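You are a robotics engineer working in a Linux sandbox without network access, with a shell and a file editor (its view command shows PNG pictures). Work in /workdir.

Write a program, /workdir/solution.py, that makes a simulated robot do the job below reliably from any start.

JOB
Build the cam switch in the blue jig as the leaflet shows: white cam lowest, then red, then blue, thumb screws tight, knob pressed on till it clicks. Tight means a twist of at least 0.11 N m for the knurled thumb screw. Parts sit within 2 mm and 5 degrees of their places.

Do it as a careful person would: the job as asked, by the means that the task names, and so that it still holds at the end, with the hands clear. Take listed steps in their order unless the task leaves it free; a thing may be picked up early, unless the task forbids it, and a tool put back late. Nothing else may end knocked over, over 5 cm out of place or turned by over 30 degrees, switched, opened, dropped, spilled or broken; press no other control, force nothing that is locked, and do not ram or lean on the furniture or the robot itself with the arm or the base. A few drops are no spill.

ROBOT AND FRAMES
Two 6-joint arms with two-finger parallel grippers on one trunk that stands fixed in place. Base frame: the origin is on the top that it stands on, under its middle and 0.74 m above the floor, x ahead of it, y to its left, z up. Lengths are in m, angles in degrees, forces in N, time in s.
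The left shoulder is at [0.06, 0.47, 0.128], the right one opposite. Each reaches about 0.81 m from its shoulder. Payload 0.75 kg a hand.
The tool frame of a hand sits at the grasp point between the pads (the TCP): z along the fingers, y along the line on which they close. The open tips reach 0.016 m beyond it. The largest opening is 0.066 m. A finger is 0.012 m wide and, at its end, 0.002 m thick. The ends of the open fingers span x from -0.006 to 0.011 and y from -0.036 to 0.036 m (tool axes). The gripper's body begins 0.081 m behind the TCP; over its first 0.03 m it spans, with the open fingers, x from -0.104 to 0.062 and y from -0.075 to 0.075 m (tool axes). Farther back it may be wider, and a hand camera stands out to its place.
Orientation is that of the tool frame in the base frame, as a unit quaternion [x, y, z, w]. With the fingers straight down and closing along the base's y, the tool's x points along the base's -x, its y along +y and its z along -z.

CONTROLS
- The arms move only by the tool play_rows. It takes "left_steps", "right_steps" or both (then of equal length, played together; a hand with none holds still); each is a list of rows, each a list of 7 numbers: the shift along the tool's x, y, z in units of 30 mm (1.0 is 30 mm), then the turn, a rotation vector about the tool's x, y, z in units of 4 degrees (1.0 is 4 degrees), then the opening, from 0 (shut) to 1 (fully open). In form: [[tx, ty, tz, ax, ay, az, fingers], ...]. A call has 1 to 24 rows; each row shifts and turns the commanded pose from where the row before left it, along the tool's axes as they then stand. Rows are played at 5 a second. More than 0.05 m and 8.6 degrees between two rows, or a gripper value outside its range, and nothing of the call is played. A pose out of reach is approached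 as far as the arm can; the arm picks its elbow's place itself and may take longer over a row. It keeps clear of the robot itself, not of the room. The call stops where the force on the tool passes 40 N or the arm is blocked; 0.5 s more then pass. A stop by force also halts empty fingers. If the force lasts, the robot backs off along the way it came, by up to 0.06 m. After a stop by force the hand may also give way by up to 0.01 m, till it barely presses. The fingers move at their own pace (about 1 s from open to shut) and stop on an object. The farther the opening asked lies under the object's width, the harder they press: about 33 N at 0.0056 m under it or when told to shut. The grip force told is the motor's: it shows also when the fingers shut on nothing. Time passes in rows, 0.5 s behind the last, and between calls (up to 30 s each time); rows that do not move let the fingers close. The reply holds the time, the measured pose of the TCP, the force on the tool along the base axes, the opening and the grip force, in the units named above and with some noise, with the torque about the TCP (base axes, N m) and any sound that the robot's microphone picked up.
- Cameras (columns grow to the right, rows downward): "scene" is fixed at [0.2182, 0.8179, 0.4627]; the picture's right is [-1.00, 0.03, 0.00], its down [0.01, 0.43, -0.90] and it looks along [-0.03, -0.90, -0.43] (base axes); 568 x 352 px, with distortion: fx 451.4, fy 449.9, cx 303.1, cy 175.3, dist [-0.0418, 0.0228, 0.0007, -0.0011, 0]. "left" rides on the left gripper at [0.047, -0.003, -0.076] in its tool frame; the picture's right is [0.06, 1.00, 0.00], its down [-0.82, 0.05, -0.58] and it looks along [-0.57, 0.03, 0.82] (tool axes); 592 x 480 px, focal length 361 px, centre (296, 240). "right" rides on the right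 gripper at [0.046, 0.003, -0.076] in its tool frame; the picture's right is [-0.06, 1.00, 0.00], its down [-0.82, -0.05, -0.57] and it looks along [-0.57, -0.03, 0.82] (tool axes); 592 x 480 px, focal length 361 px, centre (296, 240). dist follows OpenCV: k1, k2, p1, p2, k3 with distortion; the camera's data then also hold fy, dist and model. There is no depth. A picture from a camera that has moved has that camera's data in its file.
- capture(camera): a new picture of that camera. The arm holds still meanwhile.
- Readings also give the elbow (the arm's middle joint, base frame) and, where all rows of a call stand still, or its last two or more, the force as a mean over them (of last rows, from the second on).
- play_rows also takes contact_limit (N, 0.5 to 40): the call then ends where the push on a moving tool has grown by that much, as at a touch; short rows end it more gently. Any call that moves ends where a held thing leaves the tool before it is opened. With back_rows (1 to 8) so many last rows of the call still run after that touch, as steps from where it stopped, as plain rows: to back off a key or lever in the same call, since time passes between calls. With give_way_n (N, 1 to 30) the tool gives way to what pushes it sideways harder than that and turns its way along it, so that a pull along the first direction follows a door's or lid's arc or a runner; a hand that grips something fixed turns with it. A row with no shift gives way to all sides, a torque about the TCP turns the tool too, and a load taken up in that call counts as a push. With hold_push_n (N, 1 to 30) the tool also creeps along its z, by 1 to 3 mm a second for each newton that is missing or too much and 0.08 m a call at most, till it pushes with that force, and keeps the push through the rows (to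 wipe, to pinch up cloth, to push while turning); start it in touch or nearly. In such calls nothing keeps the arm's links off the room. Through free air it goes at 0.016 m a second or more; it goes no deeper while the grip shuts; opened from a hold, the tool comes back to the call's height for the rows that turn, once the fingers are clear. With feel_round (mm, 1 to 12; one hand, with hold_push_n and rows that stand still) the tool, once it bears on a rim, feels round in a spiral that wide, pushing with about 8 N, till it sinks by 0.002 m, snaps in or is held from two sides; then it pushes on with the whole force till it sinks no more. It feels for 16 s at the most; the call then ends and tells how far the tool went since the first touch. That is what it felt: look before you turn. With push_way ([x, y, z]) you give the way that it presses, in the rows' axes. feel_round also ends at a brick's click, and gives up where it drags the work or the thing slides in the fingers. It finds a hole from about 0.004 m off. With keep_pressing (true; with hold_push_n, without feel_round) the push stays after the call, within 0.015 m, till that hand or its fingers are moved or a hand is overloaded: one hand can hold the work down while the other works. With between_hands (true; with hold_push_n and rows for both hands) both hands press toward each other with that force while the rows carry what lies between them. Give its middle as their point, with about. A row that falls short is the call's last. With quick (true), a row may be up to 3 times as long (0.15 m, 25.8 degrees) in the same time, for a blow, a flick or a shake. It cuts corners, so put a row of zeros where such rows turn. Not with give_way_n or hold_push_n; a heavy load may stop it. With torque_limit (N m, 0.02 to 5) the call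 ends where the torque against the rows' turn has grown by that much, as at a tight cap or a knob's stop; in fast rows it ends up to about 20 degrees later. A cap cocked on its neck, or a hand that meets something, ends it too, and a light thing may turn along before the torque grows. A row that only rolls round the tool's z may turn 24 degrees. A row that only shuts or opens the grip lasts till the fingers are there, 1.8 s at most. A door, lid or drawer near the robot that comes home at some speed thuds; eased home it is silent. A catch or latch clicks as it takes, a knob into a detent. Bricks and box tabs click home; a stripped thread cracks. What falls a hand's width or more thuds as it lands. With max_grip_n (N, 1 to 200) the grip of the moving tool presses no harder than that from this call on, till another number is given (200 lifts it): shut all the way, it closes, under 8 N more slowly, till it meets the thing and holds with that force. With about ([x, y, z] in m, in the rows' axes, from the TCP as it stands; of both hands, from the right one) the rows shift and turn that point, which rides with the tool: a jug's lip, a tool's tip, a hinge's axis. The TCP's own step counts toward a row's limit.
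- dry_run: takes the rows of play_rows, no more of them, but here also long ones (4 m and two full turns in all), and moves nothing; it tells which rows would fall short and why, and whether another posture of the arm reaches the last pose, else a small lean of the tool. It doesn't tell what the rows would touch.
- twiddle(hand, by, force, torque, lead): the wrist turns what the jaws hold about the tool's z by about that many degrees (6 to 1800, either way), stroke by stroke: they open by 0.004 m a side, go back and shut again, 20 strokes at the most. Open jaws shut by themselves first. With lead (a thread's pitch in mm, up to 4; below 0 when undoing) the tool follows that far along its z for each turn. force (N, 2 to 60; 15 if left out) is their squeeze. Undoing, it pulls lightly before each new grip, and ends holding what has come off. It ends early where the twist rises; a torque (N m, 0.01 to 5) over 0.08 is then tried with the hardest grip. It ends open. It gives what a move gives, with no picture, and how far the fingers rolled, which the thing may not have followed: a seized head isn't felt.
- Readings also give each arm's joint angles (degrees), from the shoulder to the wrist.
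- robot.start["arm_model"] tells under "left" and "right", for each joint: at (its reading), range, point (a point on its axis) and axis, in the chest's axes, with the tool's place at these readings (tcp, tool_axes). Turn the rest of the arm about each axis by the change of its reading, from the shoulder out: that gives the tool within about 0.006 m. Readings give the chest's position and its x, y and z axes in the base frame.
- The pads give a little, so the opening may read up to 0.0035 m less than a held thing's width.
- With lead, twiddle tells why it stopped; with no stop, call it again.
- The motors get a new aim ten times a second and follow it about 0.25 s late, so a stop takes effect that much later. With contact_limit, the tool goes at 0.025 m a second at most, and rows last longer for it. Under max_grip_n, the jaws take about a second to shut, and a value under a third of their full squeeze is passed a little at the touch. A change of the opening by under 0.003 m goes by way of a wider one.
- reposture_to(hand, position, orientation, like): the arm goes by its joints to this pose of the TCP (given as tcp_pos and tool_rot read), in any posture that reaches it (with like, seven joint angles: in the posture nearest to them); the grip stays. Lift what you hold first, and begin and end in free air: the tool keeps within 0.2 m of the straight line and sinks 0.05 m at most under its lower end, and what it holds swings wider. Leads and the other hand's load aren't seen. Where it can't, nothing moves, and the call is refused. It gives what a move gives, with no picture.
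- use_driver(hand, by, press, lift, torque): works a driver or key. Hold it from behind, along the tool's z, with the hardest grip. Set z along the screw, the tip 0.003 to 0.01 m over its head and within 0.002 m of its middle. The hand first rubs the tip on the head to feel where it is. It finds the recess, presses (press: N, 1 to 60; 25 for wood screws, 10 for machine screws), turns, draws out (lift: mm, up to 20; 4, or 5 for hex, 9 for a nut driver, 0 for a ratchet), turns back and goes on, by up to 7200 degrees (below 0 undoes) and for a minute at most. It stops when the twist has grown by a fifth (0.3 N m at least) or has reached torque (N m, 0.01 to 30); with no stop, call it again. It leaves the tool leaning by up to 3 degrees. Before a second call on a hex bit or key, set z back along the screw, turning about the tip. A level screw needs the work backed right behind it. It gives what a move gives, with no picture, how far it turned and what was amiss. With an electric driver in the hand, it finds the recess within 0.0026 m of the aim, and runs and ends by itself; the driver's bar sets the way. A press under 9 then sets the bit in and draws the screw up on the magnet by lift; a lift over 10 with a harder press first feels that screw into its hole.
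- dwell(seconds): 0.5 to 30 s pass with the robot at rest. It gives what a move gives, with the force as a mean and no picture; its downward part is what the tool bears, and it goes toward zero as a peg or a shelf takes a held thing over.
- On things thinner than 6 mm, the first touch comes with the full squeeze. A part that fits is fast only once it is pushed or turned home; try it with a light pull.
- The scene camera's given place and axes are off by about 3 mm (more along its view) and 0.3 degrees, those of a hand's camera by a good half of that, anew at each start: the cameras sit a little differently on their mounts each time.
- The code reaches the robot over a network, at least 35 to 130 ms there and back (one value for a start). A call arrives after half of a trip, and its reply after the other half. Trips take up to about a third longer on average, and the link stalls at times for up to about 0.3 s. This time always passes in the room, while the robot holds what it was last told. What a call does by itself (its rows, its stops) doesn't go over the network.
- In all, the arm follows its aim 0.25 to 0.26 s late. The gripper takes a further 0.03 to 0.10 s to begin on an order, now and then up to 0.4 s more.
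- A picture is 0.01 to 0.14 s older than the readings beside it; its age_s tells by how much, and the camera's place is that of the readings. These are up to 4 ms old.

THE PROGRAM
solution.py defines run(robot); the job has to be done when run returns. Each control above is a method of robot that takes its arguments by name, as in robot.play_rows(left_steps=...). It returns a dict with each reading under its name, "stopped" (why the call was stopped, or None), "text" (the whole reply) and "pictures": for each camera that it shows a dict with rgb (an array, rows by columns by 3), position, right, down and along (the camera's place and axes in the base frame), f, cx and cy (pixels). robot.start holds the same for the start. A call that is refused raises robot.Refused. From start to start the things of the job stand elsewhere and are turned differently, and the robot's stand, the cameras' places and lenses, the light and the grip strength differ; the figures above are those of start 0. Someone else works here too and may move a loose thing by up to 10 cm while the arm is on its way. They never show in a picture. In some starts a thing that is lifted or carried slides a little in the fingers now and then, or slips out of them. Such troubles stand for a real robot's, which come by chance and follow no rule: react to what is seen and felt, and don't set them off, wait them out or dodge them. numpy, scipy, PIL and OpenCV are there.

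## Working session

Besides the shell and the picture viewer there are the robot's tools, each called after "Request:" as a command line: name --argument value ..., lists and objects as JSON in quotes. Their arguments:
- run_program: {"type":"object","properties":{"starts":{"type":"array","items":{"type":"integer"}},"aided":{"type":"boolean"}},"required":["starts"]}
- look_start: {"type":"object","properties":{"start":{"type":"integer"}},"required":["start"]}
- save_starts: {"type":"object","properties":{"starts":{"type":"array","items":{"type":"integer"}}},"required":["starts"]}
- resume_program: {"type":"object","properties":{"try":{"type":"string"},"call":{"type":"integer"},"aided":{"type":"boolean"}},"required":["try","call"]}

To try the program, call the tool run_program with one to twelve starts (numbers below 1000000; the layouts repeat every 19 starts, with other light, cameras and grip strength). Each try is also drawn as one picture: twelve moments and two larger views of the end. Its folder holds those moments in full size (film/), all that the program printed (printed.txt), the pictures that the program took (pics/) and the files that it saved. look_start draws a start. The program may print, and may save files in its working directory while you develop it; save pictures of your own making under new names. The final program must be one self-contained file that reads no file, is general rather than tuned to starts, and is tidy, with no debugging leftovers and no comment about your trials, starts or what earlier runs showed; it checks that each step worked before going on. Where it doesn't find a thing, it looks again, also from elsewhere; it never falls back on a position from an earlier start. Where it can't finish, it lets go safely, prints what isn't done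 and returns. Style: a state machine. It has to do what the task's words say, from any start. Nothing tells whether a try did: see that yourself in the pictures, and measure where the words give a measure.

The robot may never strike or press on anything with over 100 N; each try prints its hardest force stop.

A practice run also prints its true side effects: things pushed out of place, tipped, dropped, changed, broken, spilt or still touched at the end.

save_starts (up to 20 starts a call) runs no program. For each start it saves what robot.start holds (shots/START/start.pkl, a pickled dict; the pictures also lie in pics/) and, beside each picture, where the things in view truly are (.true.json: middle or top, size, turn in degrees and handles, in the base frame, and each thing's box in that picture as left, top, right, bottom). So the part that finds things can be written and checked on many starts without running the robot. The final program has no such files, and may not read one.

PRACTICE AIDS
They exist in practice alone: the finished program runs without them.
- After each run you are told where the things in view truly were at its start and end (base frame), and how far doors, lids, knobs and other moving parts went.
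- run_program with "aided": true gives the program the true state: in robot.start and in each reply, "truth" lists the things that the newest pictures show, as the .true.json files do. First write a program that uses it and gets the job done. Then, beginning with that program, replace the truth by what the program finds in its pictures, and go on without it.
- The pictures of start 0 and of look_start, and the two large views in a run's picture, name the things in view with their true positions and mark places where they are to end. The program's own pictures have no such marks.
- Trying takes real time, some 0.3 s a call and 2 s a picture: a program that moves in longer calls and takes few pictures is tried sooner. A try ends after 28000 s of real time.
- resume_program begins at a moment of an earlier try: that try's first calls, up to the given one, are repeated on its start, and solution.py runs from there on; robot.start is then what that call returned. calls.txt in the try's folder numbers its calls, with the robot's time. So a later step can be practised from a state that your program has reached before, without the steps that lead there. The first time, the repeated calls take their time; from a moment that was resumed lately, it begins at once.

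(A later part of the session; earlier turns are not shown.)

```bash
cd /workdir && cat src/parts.py src/find.py src/bench.py
```

```text
# ---------------------------------------------------------------- the parts (mm; z from the underside)

SIDES = (1, -1)
CORNERS = [(a, b) for a in SIDES for b in SIDES]


def slab(top, bottom=0.0):
    """A square layer of the switch with its two screw holes."""
    body = Block(box(29, 29, 3.1), [(bottom, 0.6), (bottom + 0.6, 0), (top - 0.5, 0), (top, 0.5)], faint=(0,))
    return [body] + [Block(oval(3.15), [(bottom, 0), (top - 1, 0), (top, -1)], (21 * s, 21 * s), hole=True, faint=(0,))
                     for s in SIDES]


def pins(top):
    return [Block(oval(3.75), [(top, 0), (top + 2.9, 0), (top + 5, 1.55)], (21 * s, -21 * s)) for s in SIDES]


def well(radius, top):
    return [Block(oval(radius), [(3, 0), (top - 0.6, 0), (top, -0.6)], hole=True),
            Block(oval(7.85), [(0, 0), (3, 0)], hole=True, faint=(0,))]


def tang(top):
    return Block(box(6, 3.5), [(top - 10.2, 0), (top - 2, 0), (top, 1.2)])


def mark(outline, height, at=(0, 0)):
    return Block(outline, [(height, 0)], at)


def cam(turn):
    return [Block(oval(12.1, 9.9, turn), [(0, 0), (14, 0)]), tang(25)]


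def star_outline():
    angles = np.arange(16) * np.pi / 8
    return np.c_[np.cos(angles), np.sin(angles)] * np.tile([13.75, 11.25], 8)[:, None]


SHAPES = {name: Shape(blocks) for name, blocks in {
    'jig': [Block(box(64.1, 42.05, 5), [(0, 0.6), (0.6, 0), (16, 0)], faint=(0,)),
            Block(box(50, 39, 6), [(16, 0), (22, 0)]),
            Block(box(40.45, 29.45, (0, 0, 9.3, 0)), [(16, 0), (20.5, 0), (22, -1.5)], hole=True)]
    + [Block(oval(4.4), [(16, 0), (17.5, 0)], (57.1 * a, 30.1 * b)) for a, b in CORNERS]
    + [mark(oval(2.05), 22, (45.7 * a, 18.1 * b)) for a, b in CORNERS],
    'foot': [Block(box(40, 29, (1.5, 1.5, 9.1, 1.5)), [(0, 1), (1.2, 0), (6.7, 0)], faint=(0,)),
             Block(box(29, 29, 3.1), [(6.7, 0), (17.5, 0), (18, 0.5)]), mark(oval(10.1), 18), tang(28.3)]
    + slab(18, 6.7)[1:] + pins(18) + [mark(oval(2.75), 8, (34.6 * s, 0)) for s in SIDES],
    'deck': slab(18) + pins(18) + well(12.95, 18)
    + [Block(box(5.3, 12.3), [(3.2, 0), (17.2, 0), (18, -0.8)], (21 * s, 0), hole=True) for s in SIDES],
    'housing': slab(14) + pins(14) + well(15, 14) + [mark(box(0.65, 11), 14, (17.7 * s, 0)) for s in SIDES],
    'plate': slab(9) + [Block(oval(7.5), [(0, 0), (9, 0)], hole=True)]
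    + [Block(oval(2.6), [(9, 0), (12.3, 0), (13.8, 1.3)], (14 * s, 0)) for s in SIDES],
    'bridge': [Block(box(5.05, 12.05), [(0, 0), (12, 0)])]
    + [mark(box(3.7, 11.6), 12.6)] + [mark(oval(2), 13.6, (0, 8.15 * s)) for s in SIDES],
    'white cam': cam(0),
    'red cam': cam(60),
    'blue cam': cam(120),
    'star wheel': [Block(star_outline(), [(0, 0), (10.1, 0)], core=Block(oval(11.25), [(0, 0), (10.1, 0)])),
                   Block(oval(6.95), [(10.1, 0), (28.4, 0), (29.2, 0.8)]), tang(39.2)],
    'dial ring': [Block(oval(20.5), [(0, 0.6), (0.6, 0), (8.8, 0)], faint=(0,)),
                  Block(oval(7.7), [(0, 0), (8.8, 0)], hole=True)]
    + [mark(box(2.7, 0.6), 8.8, (16.25 * s, 0)) for s in SIDES]
    + [mark(oval(radius), 8.8, (0, 16 * s)) for s in SIDES for radius in (1.8, 2.7)],
    'knob': [Block(oval(12.4), [(0, 0), (11, 0)]), Block(box(6.2, 20, 3.6), [(11.8, 0), (26.2, 0), (27, 0.8)]),
             mark(box(1, 18.6), 27)],
    'holder': [Block(box(40.2, 31, 3), [(0, 0), (2, 0)], faint=(0,)), Block(box(40.1, 17.9, 4), [(2, 0), (45, 0)])]
    + [mark(oval(3.5), 45, (24 * s, 0)) for s in SIDES] + [mark(oval(3.75), 2.5, (0, 24.5 * s)) for s in SIDES],
    'screw': [Block(oval(2.3), [(0, 0), (86, 0)]), Block(oval(7.8), [(86, 0), (102, 0)])],
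}.items()}


class Fingers:
    """The outline of both fingers in the tool's frame, as the hand's camera sees it."""
    OUTLINE = np.array([(-22.9, 5.85, -42.1), (-1.74, 0, 16.4), (7.97, 0.55, 17.9), (13.54, 15.1, -11.8)])

    def __init__(self, opening):
        self.lines = np.array([(self.OUTLINE + (0, opening / 2, 0)) * (1, s, 1) for s in SIDES])
        pieces = [(a, b, int(np.linalg.norm(b - a))) for line in self.lines for a, b in zip(line, line[1:])]
        self.points = np.vstack([np.linspace(a, b, 2 * n + 1)[1::2] for a, b, n in pieces])
        self.tangents = np.vstack([np.tile(unit(b - a), (n, 1)) for a, b, n in pieces])
        self.weights = np.ones(len(self.points))

    def facing(self, eye):
        return np.arange(len(self.points))

    def mask(self, picture, place):
        """Marks the pixels that the fingers cover."""
        covered = np.zeros(picture.free.shape, np.uint8)
        for (root, heel, tip, back), side in zip(self.lines, SIDES):
            root, knee = root + (root - heel) * 0.15, back + (back - tip) * 0.68
            corners = [root, heel, tip, knee, knee + (0, 90 * side, 0), root + (0, 130 * side, 0)]
            cv2.fillPoly(covered, [np.round(picture.project(carry(place, corners))).astype(np.int32)], 1)
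        picture.free = cv2.dilate(covered, np.ones((7, 7), np.uint8)) == 0

# ---------------------------------------------------------------- finding things on the table

Kind = namedtuple('Kind', 'count colour radius height period')
KINDS = {
    'jig': Kind(1, 'blue', 45, 16, 360),
    'holder': Kind(1, 'dark', 32, 25, 180),
    'deck': Kind(3, 'grey', 32, 14, 180),
    'plate': Kind(1, 'grey', 32, 8, 180),
    'foot': Kind(1, 'dark', 34, 14, 360),
    'housing': Kind(1, 'dark', 32, 12, 180),
    'dial ring': Kind(1, 'yellow', 21, 7, 180),
    'knob': Kind(1, 'red', 17, 16, 180),
    'star wheel': Kind(1, 'brass', 14, 8, 180),
    'red cam': Kind(1, 'red', 13, 11, 180),
    'blue cam': Kind(1, 'blue', 13, 11, 180),
    'white cam': Kind(1, 'pale', 13, 11, 180),
    'bridge': Kind(6, 'coppered', 11, 9, 180),
}
LARGE = [name for name, kind in KINDS.items() if kind.radius > 30]
LOOSE = np.array([9, 9, 9, 0.06, 0.06, 0.1])
LYING = np.array([6, 6, 2, 0.012, 0.012, 0.15])


class View(Picture):
    """A hand camera's picture, with the arm's state when it was taken."""

    def __init__(self, data, model, joints, mount, opening):
        super().__init__(data)
        self.model, self.joints, self.mount = model, joints, mount
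        Fingers(opening).mask(self, inverse(mount))
        self.colours = self.sort_colours()

    def camera(self):
        return self.model.tool(self.joints) @ self.mount

    def place(self, in_world):
        return inverse(self.camera()) @ in_world

    def faces(self, in_world):
        """Whether a place is near enough and within the picture."""
        point = self.place(in_world)[:3, 3]
        return 20 < point[2] < 420 and bool(self.shows(self.project(point)))

    def sort_colours(self):
        """Masks of the parts' colours, measured against the table's green."""
        level = np.log(cv2.GaussianBlur(self.tone, (0, 0), 0.8) + 5)
        tint = np.dstack([level[..., 0] - level[..., 1], level[..., 2] - level[..., 1], level[..., 1]])
        green = self.free & (np.hypot(tint[..., 0] + 0.18, tint[..., 1] + 0.12) < 0.11)
        table = np.median(tint[green], 0) if green.sum() > 3000 else (-0.17, -0.12, 4.9)
        red, blue, light = np.moveaxis(tint - table, 2, 0)
        solid = np.hypot(red, blue) > 0.1
        neutral = solid & (np.hypot(red - 0.17, blue - 0.13) < 0.14)
        colours = {'table': ~solid, 'red': (red > 0.6) & (blue > -0.15), 'blue': (blue > 0.27) & (red < 0.1),
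                   'yellow': (blue < -0.5) & (red < 0.5), 'brass': (blue < -0.15) & (red < 0.45),
                   'grey': neutral & (light > -0.4), 'pale': neutral & (light > -0.9), 'dark': neutral & (light < 0.1),
                   'copper': (red > 0.3) & (blue < 0.05), 'glare': light > 0.25}
        colours['coppered'] = solid & ~colours['blue'] & (red < 0.95) & (colours['copper'] | (np.abs(light) > 0.3))
        return colours

    def silhouette(self, shape, place, grown=0):
        covered = np.zeros(self.free.shape, np.uint8)
        points = carry(place, shape.points)
        if points[:, 2].min() > 5:
            hull = cv2.convexHull(np.round(self.project(points)).astype(np.int32))
            cv2.fillConvexPoly(covered, hull, 1)
            if grown:
                cv2.polylines(covered, [hull], True, 1, 2 * grown)
        return covered > 0


def seeds_of(view, kind, taken):
    """Places on the table where a patch of a part's colour and size stands out."""
    camera, cell = view.camera(), 2.0
    corner = camera[:2, 3] + 110 * unit(camera[:2, 2]) - 300
    grid = np.stack(np.meshgrid(np.arange(300), np.arange(300)), -1) * cell + corner
    seen = carry(inverse(camera), np.dstack([grid, np.full((300, 300), kind.height)]))
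    pixels = view.project(seen)
    valid = (view.shows(pixels) & (seen[..., 2] > 20)).astype(np.float32)
    patch = view.sample((view.colours[kind.colour] & ~taken).astype(np.float32), pixels) * valid
    inner, outer = (cv2.GaussianBlur(patch, (0, 0), k * kind.radius / cell) for k in (0.55, 1.1))
    table = view.sample(view.colours['table'].astype(np.float32), pixels) * valid
    green, shown = (cv2.GaussianBlur(layer, (0, 0), 1.4 * kind.radius / cell) for layer in (table, valid))
    contrast = (inner - outer) * (seen[..., 2] < 420) * (green > 0.4 * shown)
    peaks = (contrast > 0.1) & (contrast == cv2.dilate(contrast, np.ones((kind.radius,) * 2)))
    return grid[peaks][np.argsort(-contrast[peaks])]


def best_fit(view, name, guesses, radius, spread, blockers=()):
    """Fits a part from the most promising of some guessed poses."""
    members = [(SHAPES[name], np.eye(4))]
    depth = max(guesses[0][2, 3], 50)
    tries = sorted((slide(view, members, guess, int(radius * view.focal / depth) + 2, blockers) + (guess,)
                    for guess in guesses), key=lambda tried: -tried[0])
    fit, guess = max(((fit_edges(view, members, guess, spread, blockers, (6, 3, 2), start), guess)
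                      for _, start, guess in tries[:3]), key=lambda tried: tried[0].score)
    return polished(view, members, guess, spread, fit, blockers) if name in LARGE and 0.5 < fit.score < 0.8 else fit


def merit(view, name, fit, taken):
    """How surely a fit is that part: by its edges, its colour, the table round it and how much of it shows."""
    shape, kind = SHAPES[name], KINDS[name]
    facing = shape.facing(inverse(fit.place)[:3, 3])
    inside = view.silhouette(shape, fit.place) & view.free
    around = view.silhouette(shape, fit.place, 7) & ~view.silhouette(shape, fit.place, 2) & view.free & ~taken
    if fit.score < 0.6 or fit.count < 0.65 * shape.weights[facing].sum() or inside.sum() < 60 or around.sum() < 30:
        return 0.0
    table = view.colours['table']
    if (view.colours[kind.colour] & ~taken)[inside].mean() < 0.3 or table[inside].mean() > 0.5 or table[around].mean() < 0.45:
        return 0.0
    return (fit.score - 0.5) * fit.count


def search(view, names, spread, taken, blockers=(), known=()):
    """Every part of these names in a view, as (name, fit, merit); marks the pixels that they take."""
    found = []
    for name in names:
        kind = KINDS[name]
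        turns = np.radians(np.arange(0, kind.period, 10 if kind.radius > 20 else 15))
        groups = [[view.place(upright((*seed, 0), turn)) for turn in turns]
                  for seed in seeds_of(view, kind, taken)[:kind.count + 5]]
        groups += [[view.place(place)] for other, place in known if other == name and view.faces(place)]
        for guesses in groups:
            fit = best_fit(view, name, guesses, 0.5 * kind.radius, spread, blockers)
            found.append((merit(view, name, fit, taken), name, fit))
    kept = []
    for score, name, fit in sorted(found, key=lambda entry: -entry[0]):
        body = view.silhouette(SHAPES[name], fit.place)
        if score and taken[body].mean() < 0.4:
            taken |= body
            kept.append((name, fit, score))
    return kept

# ---------------------------------------------------------------- what is known of the workbench

Step = namedtuple('Step', 'name seat mouth')
STEPS = [Step('foot', (0, 0, 16), 6)]
for base, cam_name in ((34, 'white cam'), (52, 'red cam'), (70, 'blue cam')):
    STEPS += [Step('deck', (0, 0, base), 10.3), Step('bridge', (21, 0, base + 3.2), 14.8),
              Step('bridge', (-21, 0, base + 3.2), 14.8), Step(cam_name, (0, 0, base + 3), 15)]
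STEPS += [Step('housing', (0, 0, 88), 10.3), Step('star wheel', (0, 0, 91), 11), Step('plate', (0, 0, 102), 28.3),
          Step('screw', (21, 21, 25), 86), Step('screw', (-21, -21, 25), 86),
          Step('dial ring', (0, 0, 111), 19.3), Step('knob', (0, 0, 120.2), 10)]
HALF_TURN = upright((0, 0, 0), np.pi)


class Thing:
    """A loose part: its pose, and how much the pictures speak for each name."""

    def __init__(self, name, place):
        self.name, self.pose, self.votes = name, place, {}

    def vote(self, name, place, weight):
        self.votes[name] = self.votes.get(name, 0) + weight
        self.name = max(self.votes, key=self.votes.get)
        if name == self.name:
            self.pose = place


def key_evidence(view, name, place):
    """How much better the cut corner shows where this pose has it than at the other end."""
    members, sides = [(SHAPES[name], np.eye(4))], []
    for turned in (place, place @ HALF_TURN):
        points, tangents, _ = visible_edges(view, members, turned)
        apart = np.linalg.norm(points[:, None] * (-1, -1, 1) - SHAPES[name].points, axis=2).min(1, initial=9) > 1.2
        if apart.any():
            offsets, strengths = view.crossings(*edge_normals(view, turned, points[apart], tangents[apart]), 3)
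            sides.append(((np.minimum(1, strengths / 5) * np.exp(-0.5 * (offsets / 1.2) ** 2)).max(1) - 0.5).sum())
        else:
            sides.append(0.0)
    note('keyed', name, np.array(sides) / 100)  #dev
    return sides[0] - sides[1]


def keyed(view, name, fit):
    """Turns a fit by half a turn if its cut corner shows at the other end."""
    if key_evidence(view, name, fit.place) >= 0:
        return fit
    return fit_edges(view, [(SHAPES[name], np.eye(4))], fit.place @ HALF_TURN, LOOSE, (), (3, 2))


class Bench:
    """The jig with what is built in it, and the loose parts round it."""

    def __init__(self, models):
        self.calibration, self.ground = Calibration(models), Ground()
        self.things, self.built = [], []

    @property
    def jig(self):
        return self.calibration.jig

    def members(self):
        return [(SHAPES['jig'], np.eye(4))] + [(SHAPES[name], place) for name, place in self.built]

    def named(self, name):
        """The likeliest things of a name, no more than are still loose."""
        found = sorted((thing for thing in self.things if thing.name == name), key=lambda thing: -thing.votes[name])
        return found[:sum(step.name == name for step in STEPS[len(self.built):]) or 1]

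    def obstacles(self, without=None):
        placed = [(thing.name, thing.pose) for thing in self.things if thing is not without]
        if self.jig is not None:
            placed += [('jig', self.jig)] + [(name, self.jig @ place) for name, place in self.built]
        return [obstacle for name, place in placed for obstacle in obstacles_of(name, place)]

    def find_jig(self, views):
        """Finds the jig in any of these views, and lets those that agree with the best one teach the arms."""
        found = [(merit, view, keyed(view, 'jig', fit)) for view in views
                 for _, fit, merit in search(view, ['jig'], LOOSE, np.zeros_like(view.free))]
        for _, view, fit in sorted(found, key=lambda entry: -entry[0]):
            off = np.zeros(6) if self.jig is None else gap(self.jig, view.camera() @ fit.place)
            if np.linalg.norm(off[:3]) < 50 and np.linalg.norm(off[3:]) < 0.25:
                self.calibration.learn(view, fit, True)
        self.calibration.solve(4)

    def find_empty_jig(self, view):
        """Looks for the jig where it should be, allowing for an arm that is not yet known well."""
        guesses = [view.place(self.jig @ upright((0, 0, 0), turn)) for turn in np.radians([0, 3, -3, 6, -6])]
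        fit = best_fit(view, 'jig', guesses, 35, LOOSE)
        note_fit(view, 'stack', self.members(), fit, (), gap(guesses[0], fit.place))  #dev
        if fit.score < 0.72 or fit.count < 700:
            return False
        self.calibration.learn(view, fit, True)
        self.calibration.solve(4)
        return True

    def find_stack(self, view, blockers=()):
        """The fit of the jig and the parts in it; a good one also teaches the arm."""
        members, guess, spread = self.members(), view.place(self.jig), np.array([3, 3, 2, 0.012, 0.012, 0.02])
        fit = fit_edges(view, members, guess, spread, blockers, (5, 3, 2))
        for radius in (5, 20):
            start = slide(view, members, guess, int(radius * view.focal / np.linalg.norm(guess[:3, 3])), blockers)[1]
            other = fit_edges(view, members, guess, spread * (1 if radius == 5 else 3), blockers, (6, 3, 2), start)
            fit = other if other.score > fit.score + 0.004 * radius and other.count > 10 * radius else fit
            if fit.score > 0.55:
                break
        note_fit(view, 'stack', members, fit, blockers, gap(guess, fit.place))  #dev
        if fit.score > 0.5 and fit.count > 120:
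            self.calibration.learn(view, fit, True)
            self.calibration.solve(1)
        return fit

    def take_in(self, view, spread=LYING):
        """Brings the list of loose things up to date with a view; returns those it showed, with their fits."""
        blockers = [(shape, view.place(self.jig @ place)) for shape, place in self.members()]
        blockers += [(SHAPES['screw'], view.place(thing.pose)) for thing in self.things if thing.name == 'screw']
        taken = np.zeros_like(view.free)
        for shape, place in blockers:
            taken |= view.silhouette(shape, place, 3)
        known = [(thing.name, thing.pose) for thing in self.things]
        found = search(view, [name for name in LARGE if name != 'jig'], spread, taken, blockers, known)
        for name, fit, _ in found:
            self.calibration.learn(view, fit)
        self.calibration.solve(1)
        blockers += [(SHAPES[name], fit.place) for name, fit, _ in found]
        found += search(view, [name for name in KINDS if name not in LARGE], LYING, taken, blockers, known)
        shown = {}
        for name, fit, merit in found:
            fit = keyed(view, name, fit) if name == 'foot' else fit
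            note_fit(view, name, [(SHAPES[name], np.eye(4))], fit, blockers[:0], merit)  #dev
            place = view.camera() @ fit.place
            near = [thing for thing in self.things if thing.name != 'screw' and thing not in shown
                    and np.linalg.norm((thing.pose - place)[:2, 3]) < 16]
            if not near:
                self.things.append(Thing(name, place))
            thing = near[0] if near else self.things[-1]
            thing.vote(name, levelled(place), merit)
            if thing.name == name:
                shown[thing] = fit
        self.things = [thing for thing in self.things if thing in shown or not self.is_gone(view, thing)]
        self.ground.add(view, taken)
        return shown

    @staticmethod
    def is_gone(view, thing):
        """Whether a view shows bare table where a thing was."""
        place = view.place(thing.pose)
        body = view.silhouette(SHAPES[thing.name], place, 3)
        if thing.name == 'screw' or body.sum() < 150 or not view.shows(view.project(carry(place, SHAPES[thing.name].points))).all():
            return False
        return view.colours['table'][body].mean() > 0.93

    def add_screws(self):
        """Both screws stand in the holder, which is bolted down."""
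        for holder in self.named('holder'):
            for side in SIDES:
                self.things.append(Thing('screw', holder.pose))
                self.things[-1].vote('screw', holder.pose @ pose((24 * side, 0, 3)), 1)
```

```bash
cd /workdir && cat src/arm.py src/room.py src/devtools.py; cat an.py st.py ed.py
```

```text
# ---------------------------------------------------------------- moving an arm

FULL_OPENING, TIP = 66.0, 17.0


class Link:
    """The robot, with its latest readings."""

    def __init__(self, robot):
        self.robot, self.reading = robot, robot.start

    def call(self, name, **arguments):
        reply = getattr(self.robot, name)(**arguments)
        if 'left_tcp_pos' in reply:
            self.reading = reply
        return reply


class Arm:
    """One arm, steered by its joints so that their friction can be allowed for."""
    SAG = np.radians([0, 0.55, 0.25, 0, 0, 0])
    STICK = np.radians([0.2, 0.6, 0.35, 0.2, 0.25, 0.25])

    def __init__(self, link, hand):
        self.link, self.hand, self.side = link, hand, 1 if hand == 'left' else -1
        self.model = ArmModel(self.side)
        self.lags = np.array([self.SAG - self.STICK, self.SAG + self.STICK])
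        self.aim, self.sure_of_aim, self.grip = self.told_tool(), False, FULL_OPENING
        self.mount = self.measure_mount(Picture(link.reading['pictures'][hand]))

    def reading(self, name):
        return self.link.reading[f'{self.hand}_{name}']

    def told_tool(self):
        return pose(1000 * np.array(self.reading('tcp_pos')), Rotation.from_quat(self.reading('tool_rot')).as_matrix())

    def opening(self):
        return 1000 * self.reading('gripper_width')

    def joints(self):
        """The joint readings, sharpened by the finer reading of the tool's pose."""
        signs = np.array([-self.side, 1, 1, -self.side, 1, -self.side])
        joints = np.radians(self.reading('joint angles'))[[0, 1, 3, 4, 5, 6]] * signs
        told = self.told_tool()
        tool, points, axes = links(self.model.shoulder, joints)
        rows = np.vstack([np.cross(axes, tool[:3, 3] - points).T / 0.06, axes.T / 8e-4, np.eye(6) / 7e-4])
        misses = np.r_[(told - tool)[:3, 3] / 0.06, vector_of(told[:3, :3] @ tool[:3, :3].T) / 8e-4, np.zeros(6)]
        return joints + np.linalg.lstsq(rows, misses, rcond=None)[0]

    def tool(self):
        return self.model.tool(self.joints())

    def measure_mount(self, picture):
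        """The camera's pose in the tool's frame, from where the fingers show in its picture."""
        fingers, guess = [(Fingers(self.opening()), np.eye(4))], inverse(picture.told) @ self.told_tool()
        start = slide(picture, fingers, guess, 20)[1]
        fit = fit_edges(picture, fingers, guess, np.array([1.2, 1.2, 2.2, 0.002, 0.002, 0.002]), (), (12, 8, 4, 2), start)
        note('mount', self.hand, fit.score, gap(guess, fit.place))  #dev
        return inverse(fit.place if fit.score > 0.6 else guess)

    def look(self):
        data = self.link.call('capture', camera=self.hand)['pictures'][self.hand]
        view = View(data, self.model, self.joints(), self.mount, self.opening())
        note_view(self, view)  #dev
        return view

    def regain_aim(self):
        """Makes the commanded pose known again, after a call that moved it by itself."""
        self.aim = self.told_tool()
        self.link.call('reposture_to', hand=self.hand, position=self.reading('tcp_pos'), orientation=self.reading('tool_rot'))
        self.sure_of_aim = True

    def rows(self, aims):
        rows, last = [], self.aim
        for aim in aims:
            step = gap(last, aim)
            rows.append([*map(float, np.r_[step[:3] / 30, np.degrees(step[3:]) / 4]), float(self.grip / FULL_OPENING)])
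            last = aim
        return rows

    def aims(self, commands, pace):
        """Commanded poses through these joint angles, at most pace mm apart."""
        aims, last = [], self.aim
        for command in commands:
            aim = links(self.model.shoulder, command)[0]
            step = gap(last, aim)
            count = int(max(np.linalg.norm(step[:3]) / pace, np.degrees(np.linalg.norm(step[3:])) / 8.3)) + 1
            aims += [nudged(last, step * k / count) for k in range(1, count)] + [aim]
            last = aim
        return aims

    def play(self, aims, **options):
        """Plays commanded poses; tells whether they were all reached."""
        for first in range(0, len(aims), 24):
            part = aims[first:first + 24]
            reply = self.link.call('play_rows', **{f'{self.hand}_steps': self.rows(part)}, **options)
            self.aim = part[-1]
            if reply['stopped'] or any('reach' in key for key in reply):
                note('stopped', reply['stopped'], [reply[key] for key in reply if 'reach' in key])  #dev
                self.aim, self.sure_of_aim = self.told_tool(), False
                return False
        return True

    def command_for(self, joints, way):
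        """The command that leaves each joint at its angle, when it comes from that way or stands still."""
        return joints - np.where(way > 0, self.lags[0], np.where(way < 0, self.lags[1], self.lags.mean(0)))

    def follow(self, path, pace=40, rest=0):
        """Runs through joint angles in free air, and notes how far the joints trailed."""
        commands, ways, last = [], np.zeros(6), self.joints()
        for joints in path:
            moved = np.abs(joints - last) > self.STICK / 3
            ways, last = np.where(moved, np.sign(joints - last), ways), np.where(moved, joints, last)
            commands.append(self.command_for(joints, ways))
        before = self.joints()
        aims = self.aims(commands, pace)
        if not self.play(aims + aims[-1:] * rest):
            return False
        joints = self.joints()
        note('lag', self.hand, before, path[-1], commands[-1], joints, ways)  #dev
        for k in np.flatnonzero((ways != 0) & (np.abs(joints - before) > 2 * self.STICK) & self.sure_of_aim):
            lag = self.lags[int(ways[k] < 0)]
            lag[k] += 0.2 * np.clip(joints[k] - commands[-1][k] - lag[k], -self.STICK[k], self.STICK[k])
        band = np.maximum(self.lags[1] - self.lags[0], self.STICK)
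        self.lags = self.lags.mean(0) + np.outer((-0.5, 0.5), band)
        return True

    def line(self, goal, spacing=15):
        """Joint angles along the straight line to a pose, or None where it leaves the arm's reach."""
        start = self.tool()
        step = gap(start, goal)
        count = int(np.linalg.norm(step[:3]) / spacing) + 1
        path = [self.model.joints(nudged(start, step * k / count)) for k in range(1, count + 1)]
        return None if any(joints is None for joints in path) else path

    def move(self, goal, pace=20, rest=0):
        path = self.line(goal, pace - 3)
        return path is not None and self.follow(path, pace, rest)

    def allows(self, path):
        """Asks the robot whether it would follow these joint angles without meeting itself."""
        some = path[:-2:len(path) // 22 + 1] + path[-2:]
        rows = self.rows([links(self.model.shoulder, joints - self.lags.mean(0))[0] for joints in some])
        try:
            return 'fall short' not in self.link.call('dry_run', **{f'{self.hand}_steps': rows})['text']
        except self.link.robot.Refused:
            return False

        self.grip = min(opening, FULL_OPENING)
        return self.play([self.aim])

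    def lowered(self, joints, height, held=np.eye(4)):
        """The joint angles with the shoulder alone turned till the held thing is at this height."""
        joints = joints.copy()
        for _ in range(3):
            tool, points, axes = self.model.links(joints)
            point = (tool @ held)[:3, 3]
            joints[1] += (height - point[2]) / np.cross(axes[1], point - points[1])[2]
        return joints

    def poise(self, goal, held, height):
        """Takes the held thing to this height over its goal, on the arc that the shoulder sweeps."""
        joints = self.model.joints(goal @ inverse(held))
        return joints is not None and self.move(self.model.tool(self.lowered(joints, goal[2, 3] + height, held)), 10, 1)

    def miss(self, goal, held):
        """How the held thing would lie off its goal if the shoulder lowered it there, and how joints change that."""
        tool, points, axes = self.model.links(self.lowered(self.joints(), goal[2, 3], held))
        thing = tool @ held
        miss = np.r_[(goal - thing)[:3, 3], vector_of(goal[:3, :3] @ thing[:3, :3].T)]
        return miss, np.vstack([np.cross(axes, thing[:3, 3] - points).T, axes.T])

    def settle(self, goal, held=np.eye(4), over=0.0, within=0.5, turn=0.5, lean=0.8, tries=8):
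        """Brings the held thing, at least so far over its goal, onto the arc that the shoulder lowers it on."""
        pushed = np.zeros(6)
        for attempt in range(tries + 1):
            miss, jacobian = self.miss(goal, held)
            level = (self.tool() @ held)[2, 3]
            note('settle', self.hand, attempt, miss, level - goal[2, 3])  #dev
            off, leaning = np.linalg.norm(miss[:2]), np.degrees(np.linalg.norm(miss[3:5]))
            if level < goal[2, 3] + over:
                level = goal[2, 3] + over + 3
            elif off < within and np.degrees(abs(miss[5])) < turn and leaning < 1.3 * lean:
                return True
            if attempt == tries:
                return False
            change = np.zeros(6)
            change[[1, 3, 4, 5]] = np.linalg.solve(jacobian[np.ix_([0, 1, 2, 5], [1, 3, 4, 5])], miss[[0, 1, 2, 5]])
            if np.degrees(np.linalg.norm((miss - jacobian @ change)[3:5])) > lean:
                change = np.linalg.solve(jacobian, miss)
            needed = np.abs(change) * np.linalg.norm(jacobian[:3], axis=0) > 0.55 * within
            needed[1], needed[5] = False, np.degrees(abs(change[5])) > 0.7 * turn
            joints, ways = self.joints(), np.sign(change) * needed
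            target = self.lowered(joints + change * needed, level, held)
            target[1], ways[1] = (target[1], np.sign(target[1] - joints[1])) if abs(target[1] - joints[1]) > 0.004 else (joints[1], 0)
            again = (ways != 0) & (ways == np.sign(pushed))
            extra = np.where(again, np.abs(pushed) * 0.5 + 0.0005, 0.0008) * ways
            command = self.command_for(target, ways) + extra
            if not self.play(self.aims([command], 10)):
                return False
            note('step', self.hand, joints, target, command, self.joints(), ways)  #dev
            left = target - self.joints()
            pushed = np.where(left * ways > 0.5 * np.abs(target - joints), np.minimum(np.abs(left) + np.abs(extra), self.STICK) * ways, 0)

    def sink(self, start, height, held=np.eye(4), arc=6, pace=4):
        """Lowers the held thing from these angles to a height: by the shoulder for arc mm, then straight down."""
        level = (self.model.tool(start) @ held)[2, 3]
        bent = self.lowered(start, max(height, level - arc), held)
        tool = self.model.tool(bent)
        joints = self.model.joints(pose((0, 0, height - (tool @ held)[2, 3])) @ tool)
        ways = np.sign(joints - bent) * (np.abs(joints - bent) > self.STICK / 2)
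        ways[1] = 1
        commands = [self.command_for(joints, ways)]
        if (self.tool() @ held)[2, 3] > level - arc + 2 > height + 2:
            commands.insert(0, self.command_for(bent, np.eye(6)[1]))
        done = self.play(self.aims(commands, pace))
        note('sink', self.hand, height, (self.tool() @ held)[:3, 3], self.reading('wrist_force'))  #dev
        return done

# ---------------------------------------------------------------- room for the hand

Grip = namedtuple('Grip', 'heading width tips leeway cost')
TANG = [Grip(0, 7, 16.5, 4, 0), Grip(90, 12, 16.5, 3, 6)]
GRIPS = {
    'foot': [Grip(0, 58, 9, 10, 0), Grip(90, 58, 9.5, 10, 4)],
    'deck': [Grip(0, 58, 6, 10, 0), Grip(90, 58, 6, 10, 4)],
    'housing': [Grip(0, 58, 4, 10, 0), Grip(90, 58, 4, 10, 4)],
    'plate': [Grip(0, 58, 2.5, 10, 0), Grip(90, 58, 2.5, 10, 4)],
    'bridge': [Grip(0, 24, 6, 3.5, 0), Grip(90, 10, 6, 9, 4)],
    'white cam': TANG, 'red cam': TANG, 'blue cam': TANG,
    'star wheel': [Grip(0, 7, 31, 4, 0), Grip(90, 12, 31, 3, 6)],
    'dial ring': [Grip(0, 41, 2.5, 0, 0), Grip(45, 41, 2.5, 0, 0), Grip(90, 41, 2.5, 0, 2)],
    'knob': [Grip(90, 12.4, 14.5, 0, 0), Grip(0, 40, 14.5, 0, 8)],
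    'screw': [Grip(heading, 15.6, 91, 0, 0) for heading in range(0, 180, 30)],
}
ROUND = ('white cam', 'red cam', 'blue cam', 'star wheel', 'dial ring', 'screw')
PAD_MIDDLE = 3.0


def hand_points(opening):
    """Points on the outside of the fingers, the gripper's body and its cameras, in the tool's frame."""
    points, levels = [], (-60, -35, TIP)
    for z in np.linspace(TIP, -60, 20):
        x0, x1, y0, y1 = (np.interp(z, levels, ends) for ends in ((-30, -20, -3), (28, 20, 9), (4, 4, 0), (22, 21, 2)))
        points += [(x, s * (opening / 2 + y), z) for x in np.linspace(x0, x1, 4) for y in (y0, y1) for s in SIDES]
    for x0, x1, half, z in ((-33, 30, 75, -80), (35, 62, 10, -72), (-108, -55, 25, -81), (-115, -55, 25, -135)):
        points += [(x, y, z) for x in np.arange(x0, x1 + 1, 7) for y in np.linspace(-half, half, half // 4 + 1)]
    return np.array(points)


def holds_for(name):
    """Ways to hold a part, as (cost, width, the tool's pose in the part's frame)."""
    for grip, flip, tilt, side in product(GRIPS[name], (0, 180), (0, 15, -15, 30, -30, -45), (0, 1, -1)):
        if (side and not grip.leeway) or (tilt and name == 'screw') or (abs(tilt) > 30 and name in LARGE):
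            continue
        lean = np.radians(tilt)
        height = grip.tips + 4 * np.cos(lean) + max(0.0, 6 * abs(np.sin(lean)) - 1.2)
        pads = nudged(hanging((0, 0, height), np.radians(grip.heading + flip)), [side * grip.leeway, 0, 0, 0, lean, 0])
        hold = pads @ pose((0 if name == 'screw' else -PAD_MIDDLE, 0, 4 - TIP))
        yield grip.cost + abs(tilt) / 2 + 8 * abs(side), grip.width, hold


class Obstacle:
    """An upright box, with rounded corners, from the table up."""

    def __init__(self, place, half, top, corner=0.0):
        self.back, self.half, self.top, self.corner = inverse(levelled(place)), np.array(half), top, corner

    def beside(self, points):
        out = np.abs(carry(self.back, points)[:, :2]) - self.half + self.corner
        return np.linalg.norm(np.maximum(out, 0), axis=1) + np.minimum(out.max(1), 0) - self.corner

    def distance(self, points):
        side, over = self.beside(points), points[:, 2] - self.top
        return float((np.hypot(np.maximum(side, 0), np.maximum(over, 0)) + np.minimum(np.maximum(side, over), 0)).min())

    def rise(self, points, margin):
        """How far the points must be raised to pass over it."""
        return float(np.max(self.top + margin - points[self.beside(points) < margin, 2], initial=-1e3))


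def obstacles_of(name, place):
    shape = SHAPES[name]
    if name == 'holder':
        return [Obstacle(place, shape.high[:2], 2.5, 3), Obstacle(place, (40.1, 17.9), 45, 4)]
    if name == 'screw':
        return [Obstacle(place @ pose((0, 0, 94)), (8, 8), place[2, 3] + 102, 8)]
    if name in ROUND:
        radius = shape.high[:2].max()
        return [Obstacle(place, (radius, radius), place[2, 3] + shape.high[2], radius)]
    return [Obstacle(place, shape.high[:2], place[2, 3] + shape.high[2], 5 if name == 'jig' else 2)]


class Ground:
    """Where the pictures showed bare table; whatever covers the rest, such as the leaflet, is given room."""
    CELL, CORNER = 5.0, np.array([-350.0, -700.0])

    def __init__(self):
        self.grid = np.stack(np.meshgrid(np.arange(200), np.arange(280)), -1) * self.CELL + self.CORNER
        self.green, self.covered = np.zeros((2, 280, 200), bool)
        self.depth = np.zeros((280, 200), np.float32)

    def add(self, view, taken):
        seen = carry(inverse(view.camera()), np.dstack([self.grid, np.zeros((280, 200))]))
        pixels = view.project(seen)
        shown = view.shows(pixels) & (seen[..., 2] > 20)
        table, known = (view.sample(mask.astype(np.uint8), pixels) > 0 for mask in (view.colours['table'], taken))
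        self.green |= shown & table
        self.covered |= shown & ~table & ~known
        strange = cv2.morphologyEx((self.covered & ~self.green).astype(np.uint8), cv2.MORPH_OPEN, np.ones((7, 7)))
        self.depth = cv2.distanceTransform(cv2.dilate(strange, np.ones((5, 5))), cv2.DIST_L2, 3) * self.CELL

    def intrusion(self, points):
        """How far points reach over covered table, allowing for a stand that leans back."""
        cells = np.clip(np.round((points[:, :2] - self.CORNER) / self.CELL).astype(int), 0, (199, 279))
        return max(0.0, float((self.depth[cells[:, 1], cells[:, 0]] - 0.25 * points[:, 2]).max()))


MAST = [Obstacle(pose((x, 0, 0)), (radius, radius), top, radius)
        for x, radius, top in ((0, 52, 50), (0, 33, 100), (-12, 24, 150), (-30, 24, 200), (-47, 24, 250), (-70, 30, 400))]
OPEN_HAND = hand_points(FULL_OPENING)


def clearance(points, obstacles):
    return min(obstacle.distance(points) for obstacle in obstacles)


def routes(arm, goal, points, obstacles):
    """Ever wider ways, as joint angles, that take the hand round the mast and over the obstacles to a pose."""
    start, first, last = arm.tool(), arm.joints(), arm.model.joints(goal)
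    if last is None:
        return
    way = (goal - start)[:3, 3]
    count = int(max(np.linalg.norm(way) / 25, abs(last[5] - first[5]) / 0.13)) + 2
    shares = np.linspace(0, 1, count + 1)
    turns = [arm.model.tool(first + (last - first) * share)[:3, :3] for share in shares]
    middle = (start + goal)[:3, 3] * (0.5, 0.5, 0)
    outward = unit(unit(middle) + unit(X * 300 - middle) * (middle[0] < 150))
    wanted = min([22] + [clearance(carry(end, OPEN_HAND), MAST) - 3 for end in (start, goal)])
    for bulge in (0, 20, 45, 75, 110, 150, 200):
        poses = [pose(start[:3, 3] + way * share + outward * bulge * np.sin(np.pi * share), turn)
                 for share, turn in zip(shares, turns)]
        if bulge < 150 and min(clearance(carry(place, OPEN_HAND), MAST) for place in poses) < wanted:
            continue
        heights = np.array([place[2, 3] + max(obstacle.rise(carry(place, points), 16) for obstacle in obstacles)
                            for place in poses])
        heights = np.maximum(heights, min(start[2, 3], goal[2, 3]))
        heights[[0, -1]] = np.maximum(heights[[0, -1]], (start[2, 3], goal[2, 3]))
        apart = np.linalg.norm([[(a - b)[:2, 3] for a in poses] for b in poses], axis=2)
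        heights = (heights - 0.8 * np.maximum(apart - 30, 0)).max(1)
        for place, height in zip(poses, heights):
            place[2, 3] = height
        corner = poses[:1] * 2 * int(heights[0] > start[2, 3] + 8)
        path = [arm.model.joints(place) for place in corner + poses[1:] + poses[-1:] * int(heights[-1] > goal[2, 3] + 8)]
        yield [joints for joints in path if joints is not None] + [last]

import pickle, time, traceback, sys
NOTES=[]; VIEWS=[]; STATE=['',0]; CALLS=[]; SAVED=None
def note(*a): NOTES.append((STATE[0],STATE[1],len(CALLS),*a))
def note_view(arm,view):
    view.number=len(CALLS); note('view',arm.hand,view.joints,view.mount,arm.opening(),arm.model.errors.copy(),view.focal)
def note_fit(view,what,members,fit,blockers,extra):
    nm={id(s):n for n,s in SHAPES.items()}
    note('fit',what,view.number,[(nm.get(id(s)),p) for s,p in members],fit.place,fit.score,fit.count,[(nm.get(id(s)),p) for s,p in blockers],extra)
def note_state(b,state):
    STATE[:]=state.__name__,len(b.bench.built); note('state',b.link.reading['time'],time.process_time())
    if state.__name__ in ('choose','give_up','finish'):
        note('map',b.bench.jig,[(t.name,t.pose,dict(t.votes)) for t in b.bench.things],list(b.bench.built),[(a.model.errors.copy(),a.lags.copy(),a.mount) for a in b.arms],b.bench.ground.depth.astype(np.float16) if not b.bench.built else None)
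    if state.__name__=='choose' and not b.attempts:
        ms=[a.model for a in b.arms]; g=b.bench.ground
        note('saved',dict(sight=[(ms.index(s[0]),*s[1:]) for s in b.bench.calibration.sightings],jig=b.bench.jig,things=[(t.name,t.pose,dict(t.votes)) for t in b.bench.things],built=list(b.bench.built),
            arms=[(a.model.errors.copy(),a.lags.copy(),a.mount,a.aim,a.sure_of_aim,a.grip) for a in b.arms],ground=(np.packbits(g.green),np.packbits(g.covered))))
def restore(robot,S):
    Arm.measure_mount=lambda s,p:None; pics=robot.start.get('pictures') or {}
    if pics: robot.start['pictures']={h:list(pics.values())[0] for h in ('left','right')}
    b=Builder(robot); B=b.bench; B.calibration.jig=S['jig']; B.built=S['built']
    B.calibration.sightings=[(b.arms[s[0]].model,*s[1:]) for s in S['sight']]
    for n,p,v in S['things']: t=Thing(n,p); t.votes=v; B.things.append(t)
    for a,s in zip(b.arms,S['arms']): a.model.errors,a.lags,a.mount,a.aim,a.sure_of_aim,a.grip=s
    B.ground.green,B.ground.covered=[np.unpackbits(x).reshape(280,200)>0 for x in S['ground']]
    b.survey=b.choose; b.run()
def note_plan(b):
    p=b.plan; note('plan',p.cost,p.arm.hand,p.thing.name,p.thing.pose,p.hold,p.width,p.opening,p.seat)
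class Recorder:
    def __init__(s,robot): s.robot=robot; s.start=robot.start; s.Refused=robot.Refused
    def __getattr__(s,name):
        def call(**k):
            CALLS.append([name,k,None]); r=getattr(s.robot,name)(**k); CALLS[-1][2]={a:b for a,b in r.items() if a not in ('pictures','truth') and (a!='text' or name not in ('play_rows','capture'))}; return r
        return call
_run=run
def run(robot):
    try: restore(Recorder(robot),SAVED) if SAVED else _run(Recorder(robot))
    except Exception: print(traceback.format_exc()[-900:]); note('error',traceback.format_exc())
    pickle.dump((NOTES,CALLS),open('notes.pkl','wb')); print(STATE)
def dev_end(b): return b.finish
"""an.py RUN [steps a-b] [-v]: timeline.   show(): overlays"""
import pickle,sys,glob,json,os
for f_ in ('geom','kin','model','track','parts','find','arm','room','bench','job'): exec(open(f'/workdir/src/{f_}.py').read())
s_=open('/workdir/pmodels.py').read(); exec(s_[s_.index('def loadpic'):])
from mont import mont
np.set_printoptions(linewidth=220,suppress=True,precision=1)
I=np.eye(4)
def note(*a): pass
def note_fit(*a): pass
def dq(s): return np.r_[s[:3],np.degrees(s[3:])]
def load(run): return pickle.load(open(f'/workdir/runs/{run}/notes.pkl','rb'))
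def pic_file(run,N,number):
    fs=sorted((f for f in glob.glob(f'/workdir/runs/{run}/pics/*.png') if not os.path.basename(f).startswith('000')),key=lambda f:int(os.path.basename(f).split('_')[0]))
    return fs[[n[2] for n in N if n[3]=='view'].index(number)]
def view_of(run,N,number):
    e=[n for n in N if n[3]=='view' and n[2]==number][0]; hand,q,M,op,err,f=e[4:10]
    m=ArmModel(1 if hand=='left' else -1); m.errors=err; fn=pic_file(run,N,number)
    d=json.load(open(fn[:-4]+'.json')); d['rgb']=cv2.imread(fn)[...,::-1]; v=View(d,m,q,M,op); v.number=number; return v
def render(run,N,number,out=480,full=False,only=None,w=None):
    v=view_of(run,N,number); F=[n for n in N if n[3]=='fit' and n[5]==number and (only is None or n[4] in only)]; px=[]; c=np.array([296,240.]); ww=592
    for n in F:
        p,t,_=visible_edges(v,[(SHAPES[a],b) for a,b in n[6]],n[7],[(SHAPES[a],b) for a,b in n[10]]); px.append(v.project(carry(n[7],p)))
        if n[4] in ('held','placed','screw') and len(p) and not full: c=(px[-1].min(0)+px[-1].max(0))/2; ww=w or max(220,(px[-1].max(0)-px[-1].min(0)).max()+60)
    s=-out/ww; M=np.array([[s,0,out/2-s*c[0]],[0,s,out/2-s*c[1]]])
    im=cv2.warpAffine(v.rgb[...,::-1],M,(out,out),flags=cv2.INTER_CUBIC); im=(255*(im/255.)**0.7).astype(np.uint8)
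    for n,p in zip(F,px):
        col={'held':(255,0,255),'placed':(255,0,255),'stack':(0,255,255)}.get(n[4],(0,128,255))
        for q in (p*s+M[:,2])[::1 if ww<400 else 2]: cv2.circle(im,(int(q[0]*16),int(q[1]*16)),10,col,-1,cv2.LINE_AA,4)
    cv2.putText(im,f'{run[4:]} #{number} '+' '.join(f'{n[4][:5]} {n[8]:.2f}' for n in F[:3]),(4,16),0,.5,(0,0,255),1,cv2.LINE_AA)
    return im
def timeline(run,lo=0,hi=99,verbose=False):
    N,C=load(run); line=''
    for n in N:
        st,k,c,w=n[:4]; a=n[4:]
        if not lo<=k<=hi: continue
        if w=='state': print(line); line=f'[{k} {st} t{a[0]:.0f} c{c}]'
        elif w=='fit':
            if a[0] in ('held','stack','placed','screw'): line+=f' #{a[1]}{a[0]} {a[4]:.2f}/{a[5]:.0f}'+(f'{dq(a[7])}' if a[0]!='stack' or verbose else '')
        elif w=='plan': line+=f' cost {a[0]:.1f} {a[1]} {a[2]} at {a[3][:2,3].round()} tilt {np.degrees(np.arccos(-a[4][2,2])):.0f} w{a[5]} o{a[6]}'
        elif w=='settle':
            line+=f' s{a[1]}{dq(a[2]) if verbose else round(float(np.linalg.norm(a[2][:2])),1)}' if verbose else f' s{np.linalg.norm(a[2][:2]):.1f}'+(f'@{a[3]:.0f}' if len(a)>3 and a[1]==0 else '')
        elif w=='align': line+=f' AL{dq(a[0])}'
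        elif w=='sink': line+=f' sink{a[1]:.1f}>{a[2][2]:.1f}F{a[3][2]:.0f}'
        elif w=='grip': line+=f' grip {a[0]:.1f} {a[1]} {dq(a[2])}'
        elif w=='keyed': line+=f' key{np.round(np.array(a[1])*100)}'
        elif w in ('view','lag','step','map','saved'): pass
        elif w=='mount': line+=f' mount {a[1]:.2f}{dq(a[2])[:3]}'
        else: line+=f' {w} '+' '.join(f'{x:.1f}' if isinstance(x,float) else str(x) for x in a)
    print(line)
if __name__=='__main__':
    r=(sys.argv[2] if len(sys.argv)>2 else '0-99').split('-'); timeline(sys.argv[1],int(r[0]),int(r[-1]),'-v' in sys.argv)
"""st.py RUN: per-step summary over all starts of a run"""
from an import *
from collections import defaultdict
D=defaultdict(lambda:defaultdict(list)); odd=[]
for r in sorted(glob.glob(f'runs/{sys.argv[1]}_start*')):
    r=r[5:]
    try: N,C=load(r)
    except Exception: continue
    for n in N:
        if n[1]>=len(STEPS): continue
        nm=STEPS[n[1]].name.split()[-1]; d=D[nm]
        if n[3]=='fit':
            if n[4]=='near': d['near'].append(np.r_[100*n[8],dq(n[11])[[0,1,2,5]]])
            if n[4]=='held' and n[0]=='grasp': d['held0'].append(np.r_[100*n[8],dq(n[11])[[0,2,4]]])
            if n[4]=='held' and n[0] in('bring','align'): d['held'].append([100*n[8],np.linalg.norm(n[11][:3])])
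            if n[4]=='stack' and n[0] in('bring','align'): d['stack'].append(np.r_[100*n[8],n[9],dq(n[11])[[0,1,2]]])
            if n[4]=='placed': d['placed'].append(np.r_[100*n[8],dq(n[11])[[0,1,2,5]]])
        if n[3]=='inserted': d['ins'].append([n[4]-n[5]])
        if n[3]=='grip': d['grip'].append([n[4]])
        if n[3]=='doubt' and n[0]!='insert': odd.append(f'{r[9:]}/{n[1]}{n[0][:2]} {n[4]:.2f} {n[5]:.2f} {dq(n[6])[[0,2,4]]}')
f=lambda x:f'{x:.0f}' if abs(x)>=10 else f'{x:.1f}'
for nm,d in D.items():
    print(nm.upper(),' | '.join(f'{k}({len(v)}) '+' '.join(f'{f(a)}..{f(b)}' for a,b in zip(np.min(v,0),np.max(v,0))) for k,v in d.items()))
print('doubts',len(odd),'; '.join(odd[:int(sys.argv[2]) if len(sys.argv)>2 else 12]))
def sub(f,a,b):
    f='/workdir/src/'+f+'.py'; s=open(f).read(); assert a in s,(f,a[:70]); assert s.count(a)==1,('many',a[:70]); open(f,'w').write(s.replace(a,b))
def cut(f,a,b,new):
    """replace from marker a up to (not including) marker b"""
    f='/workdir/src/'+f+'.py'; s=open(f).read(); i=s.index(a); j=s.index(b,i+1) if b else len(s); open(f,'w').write(s[:i]+new+s[j:])
```

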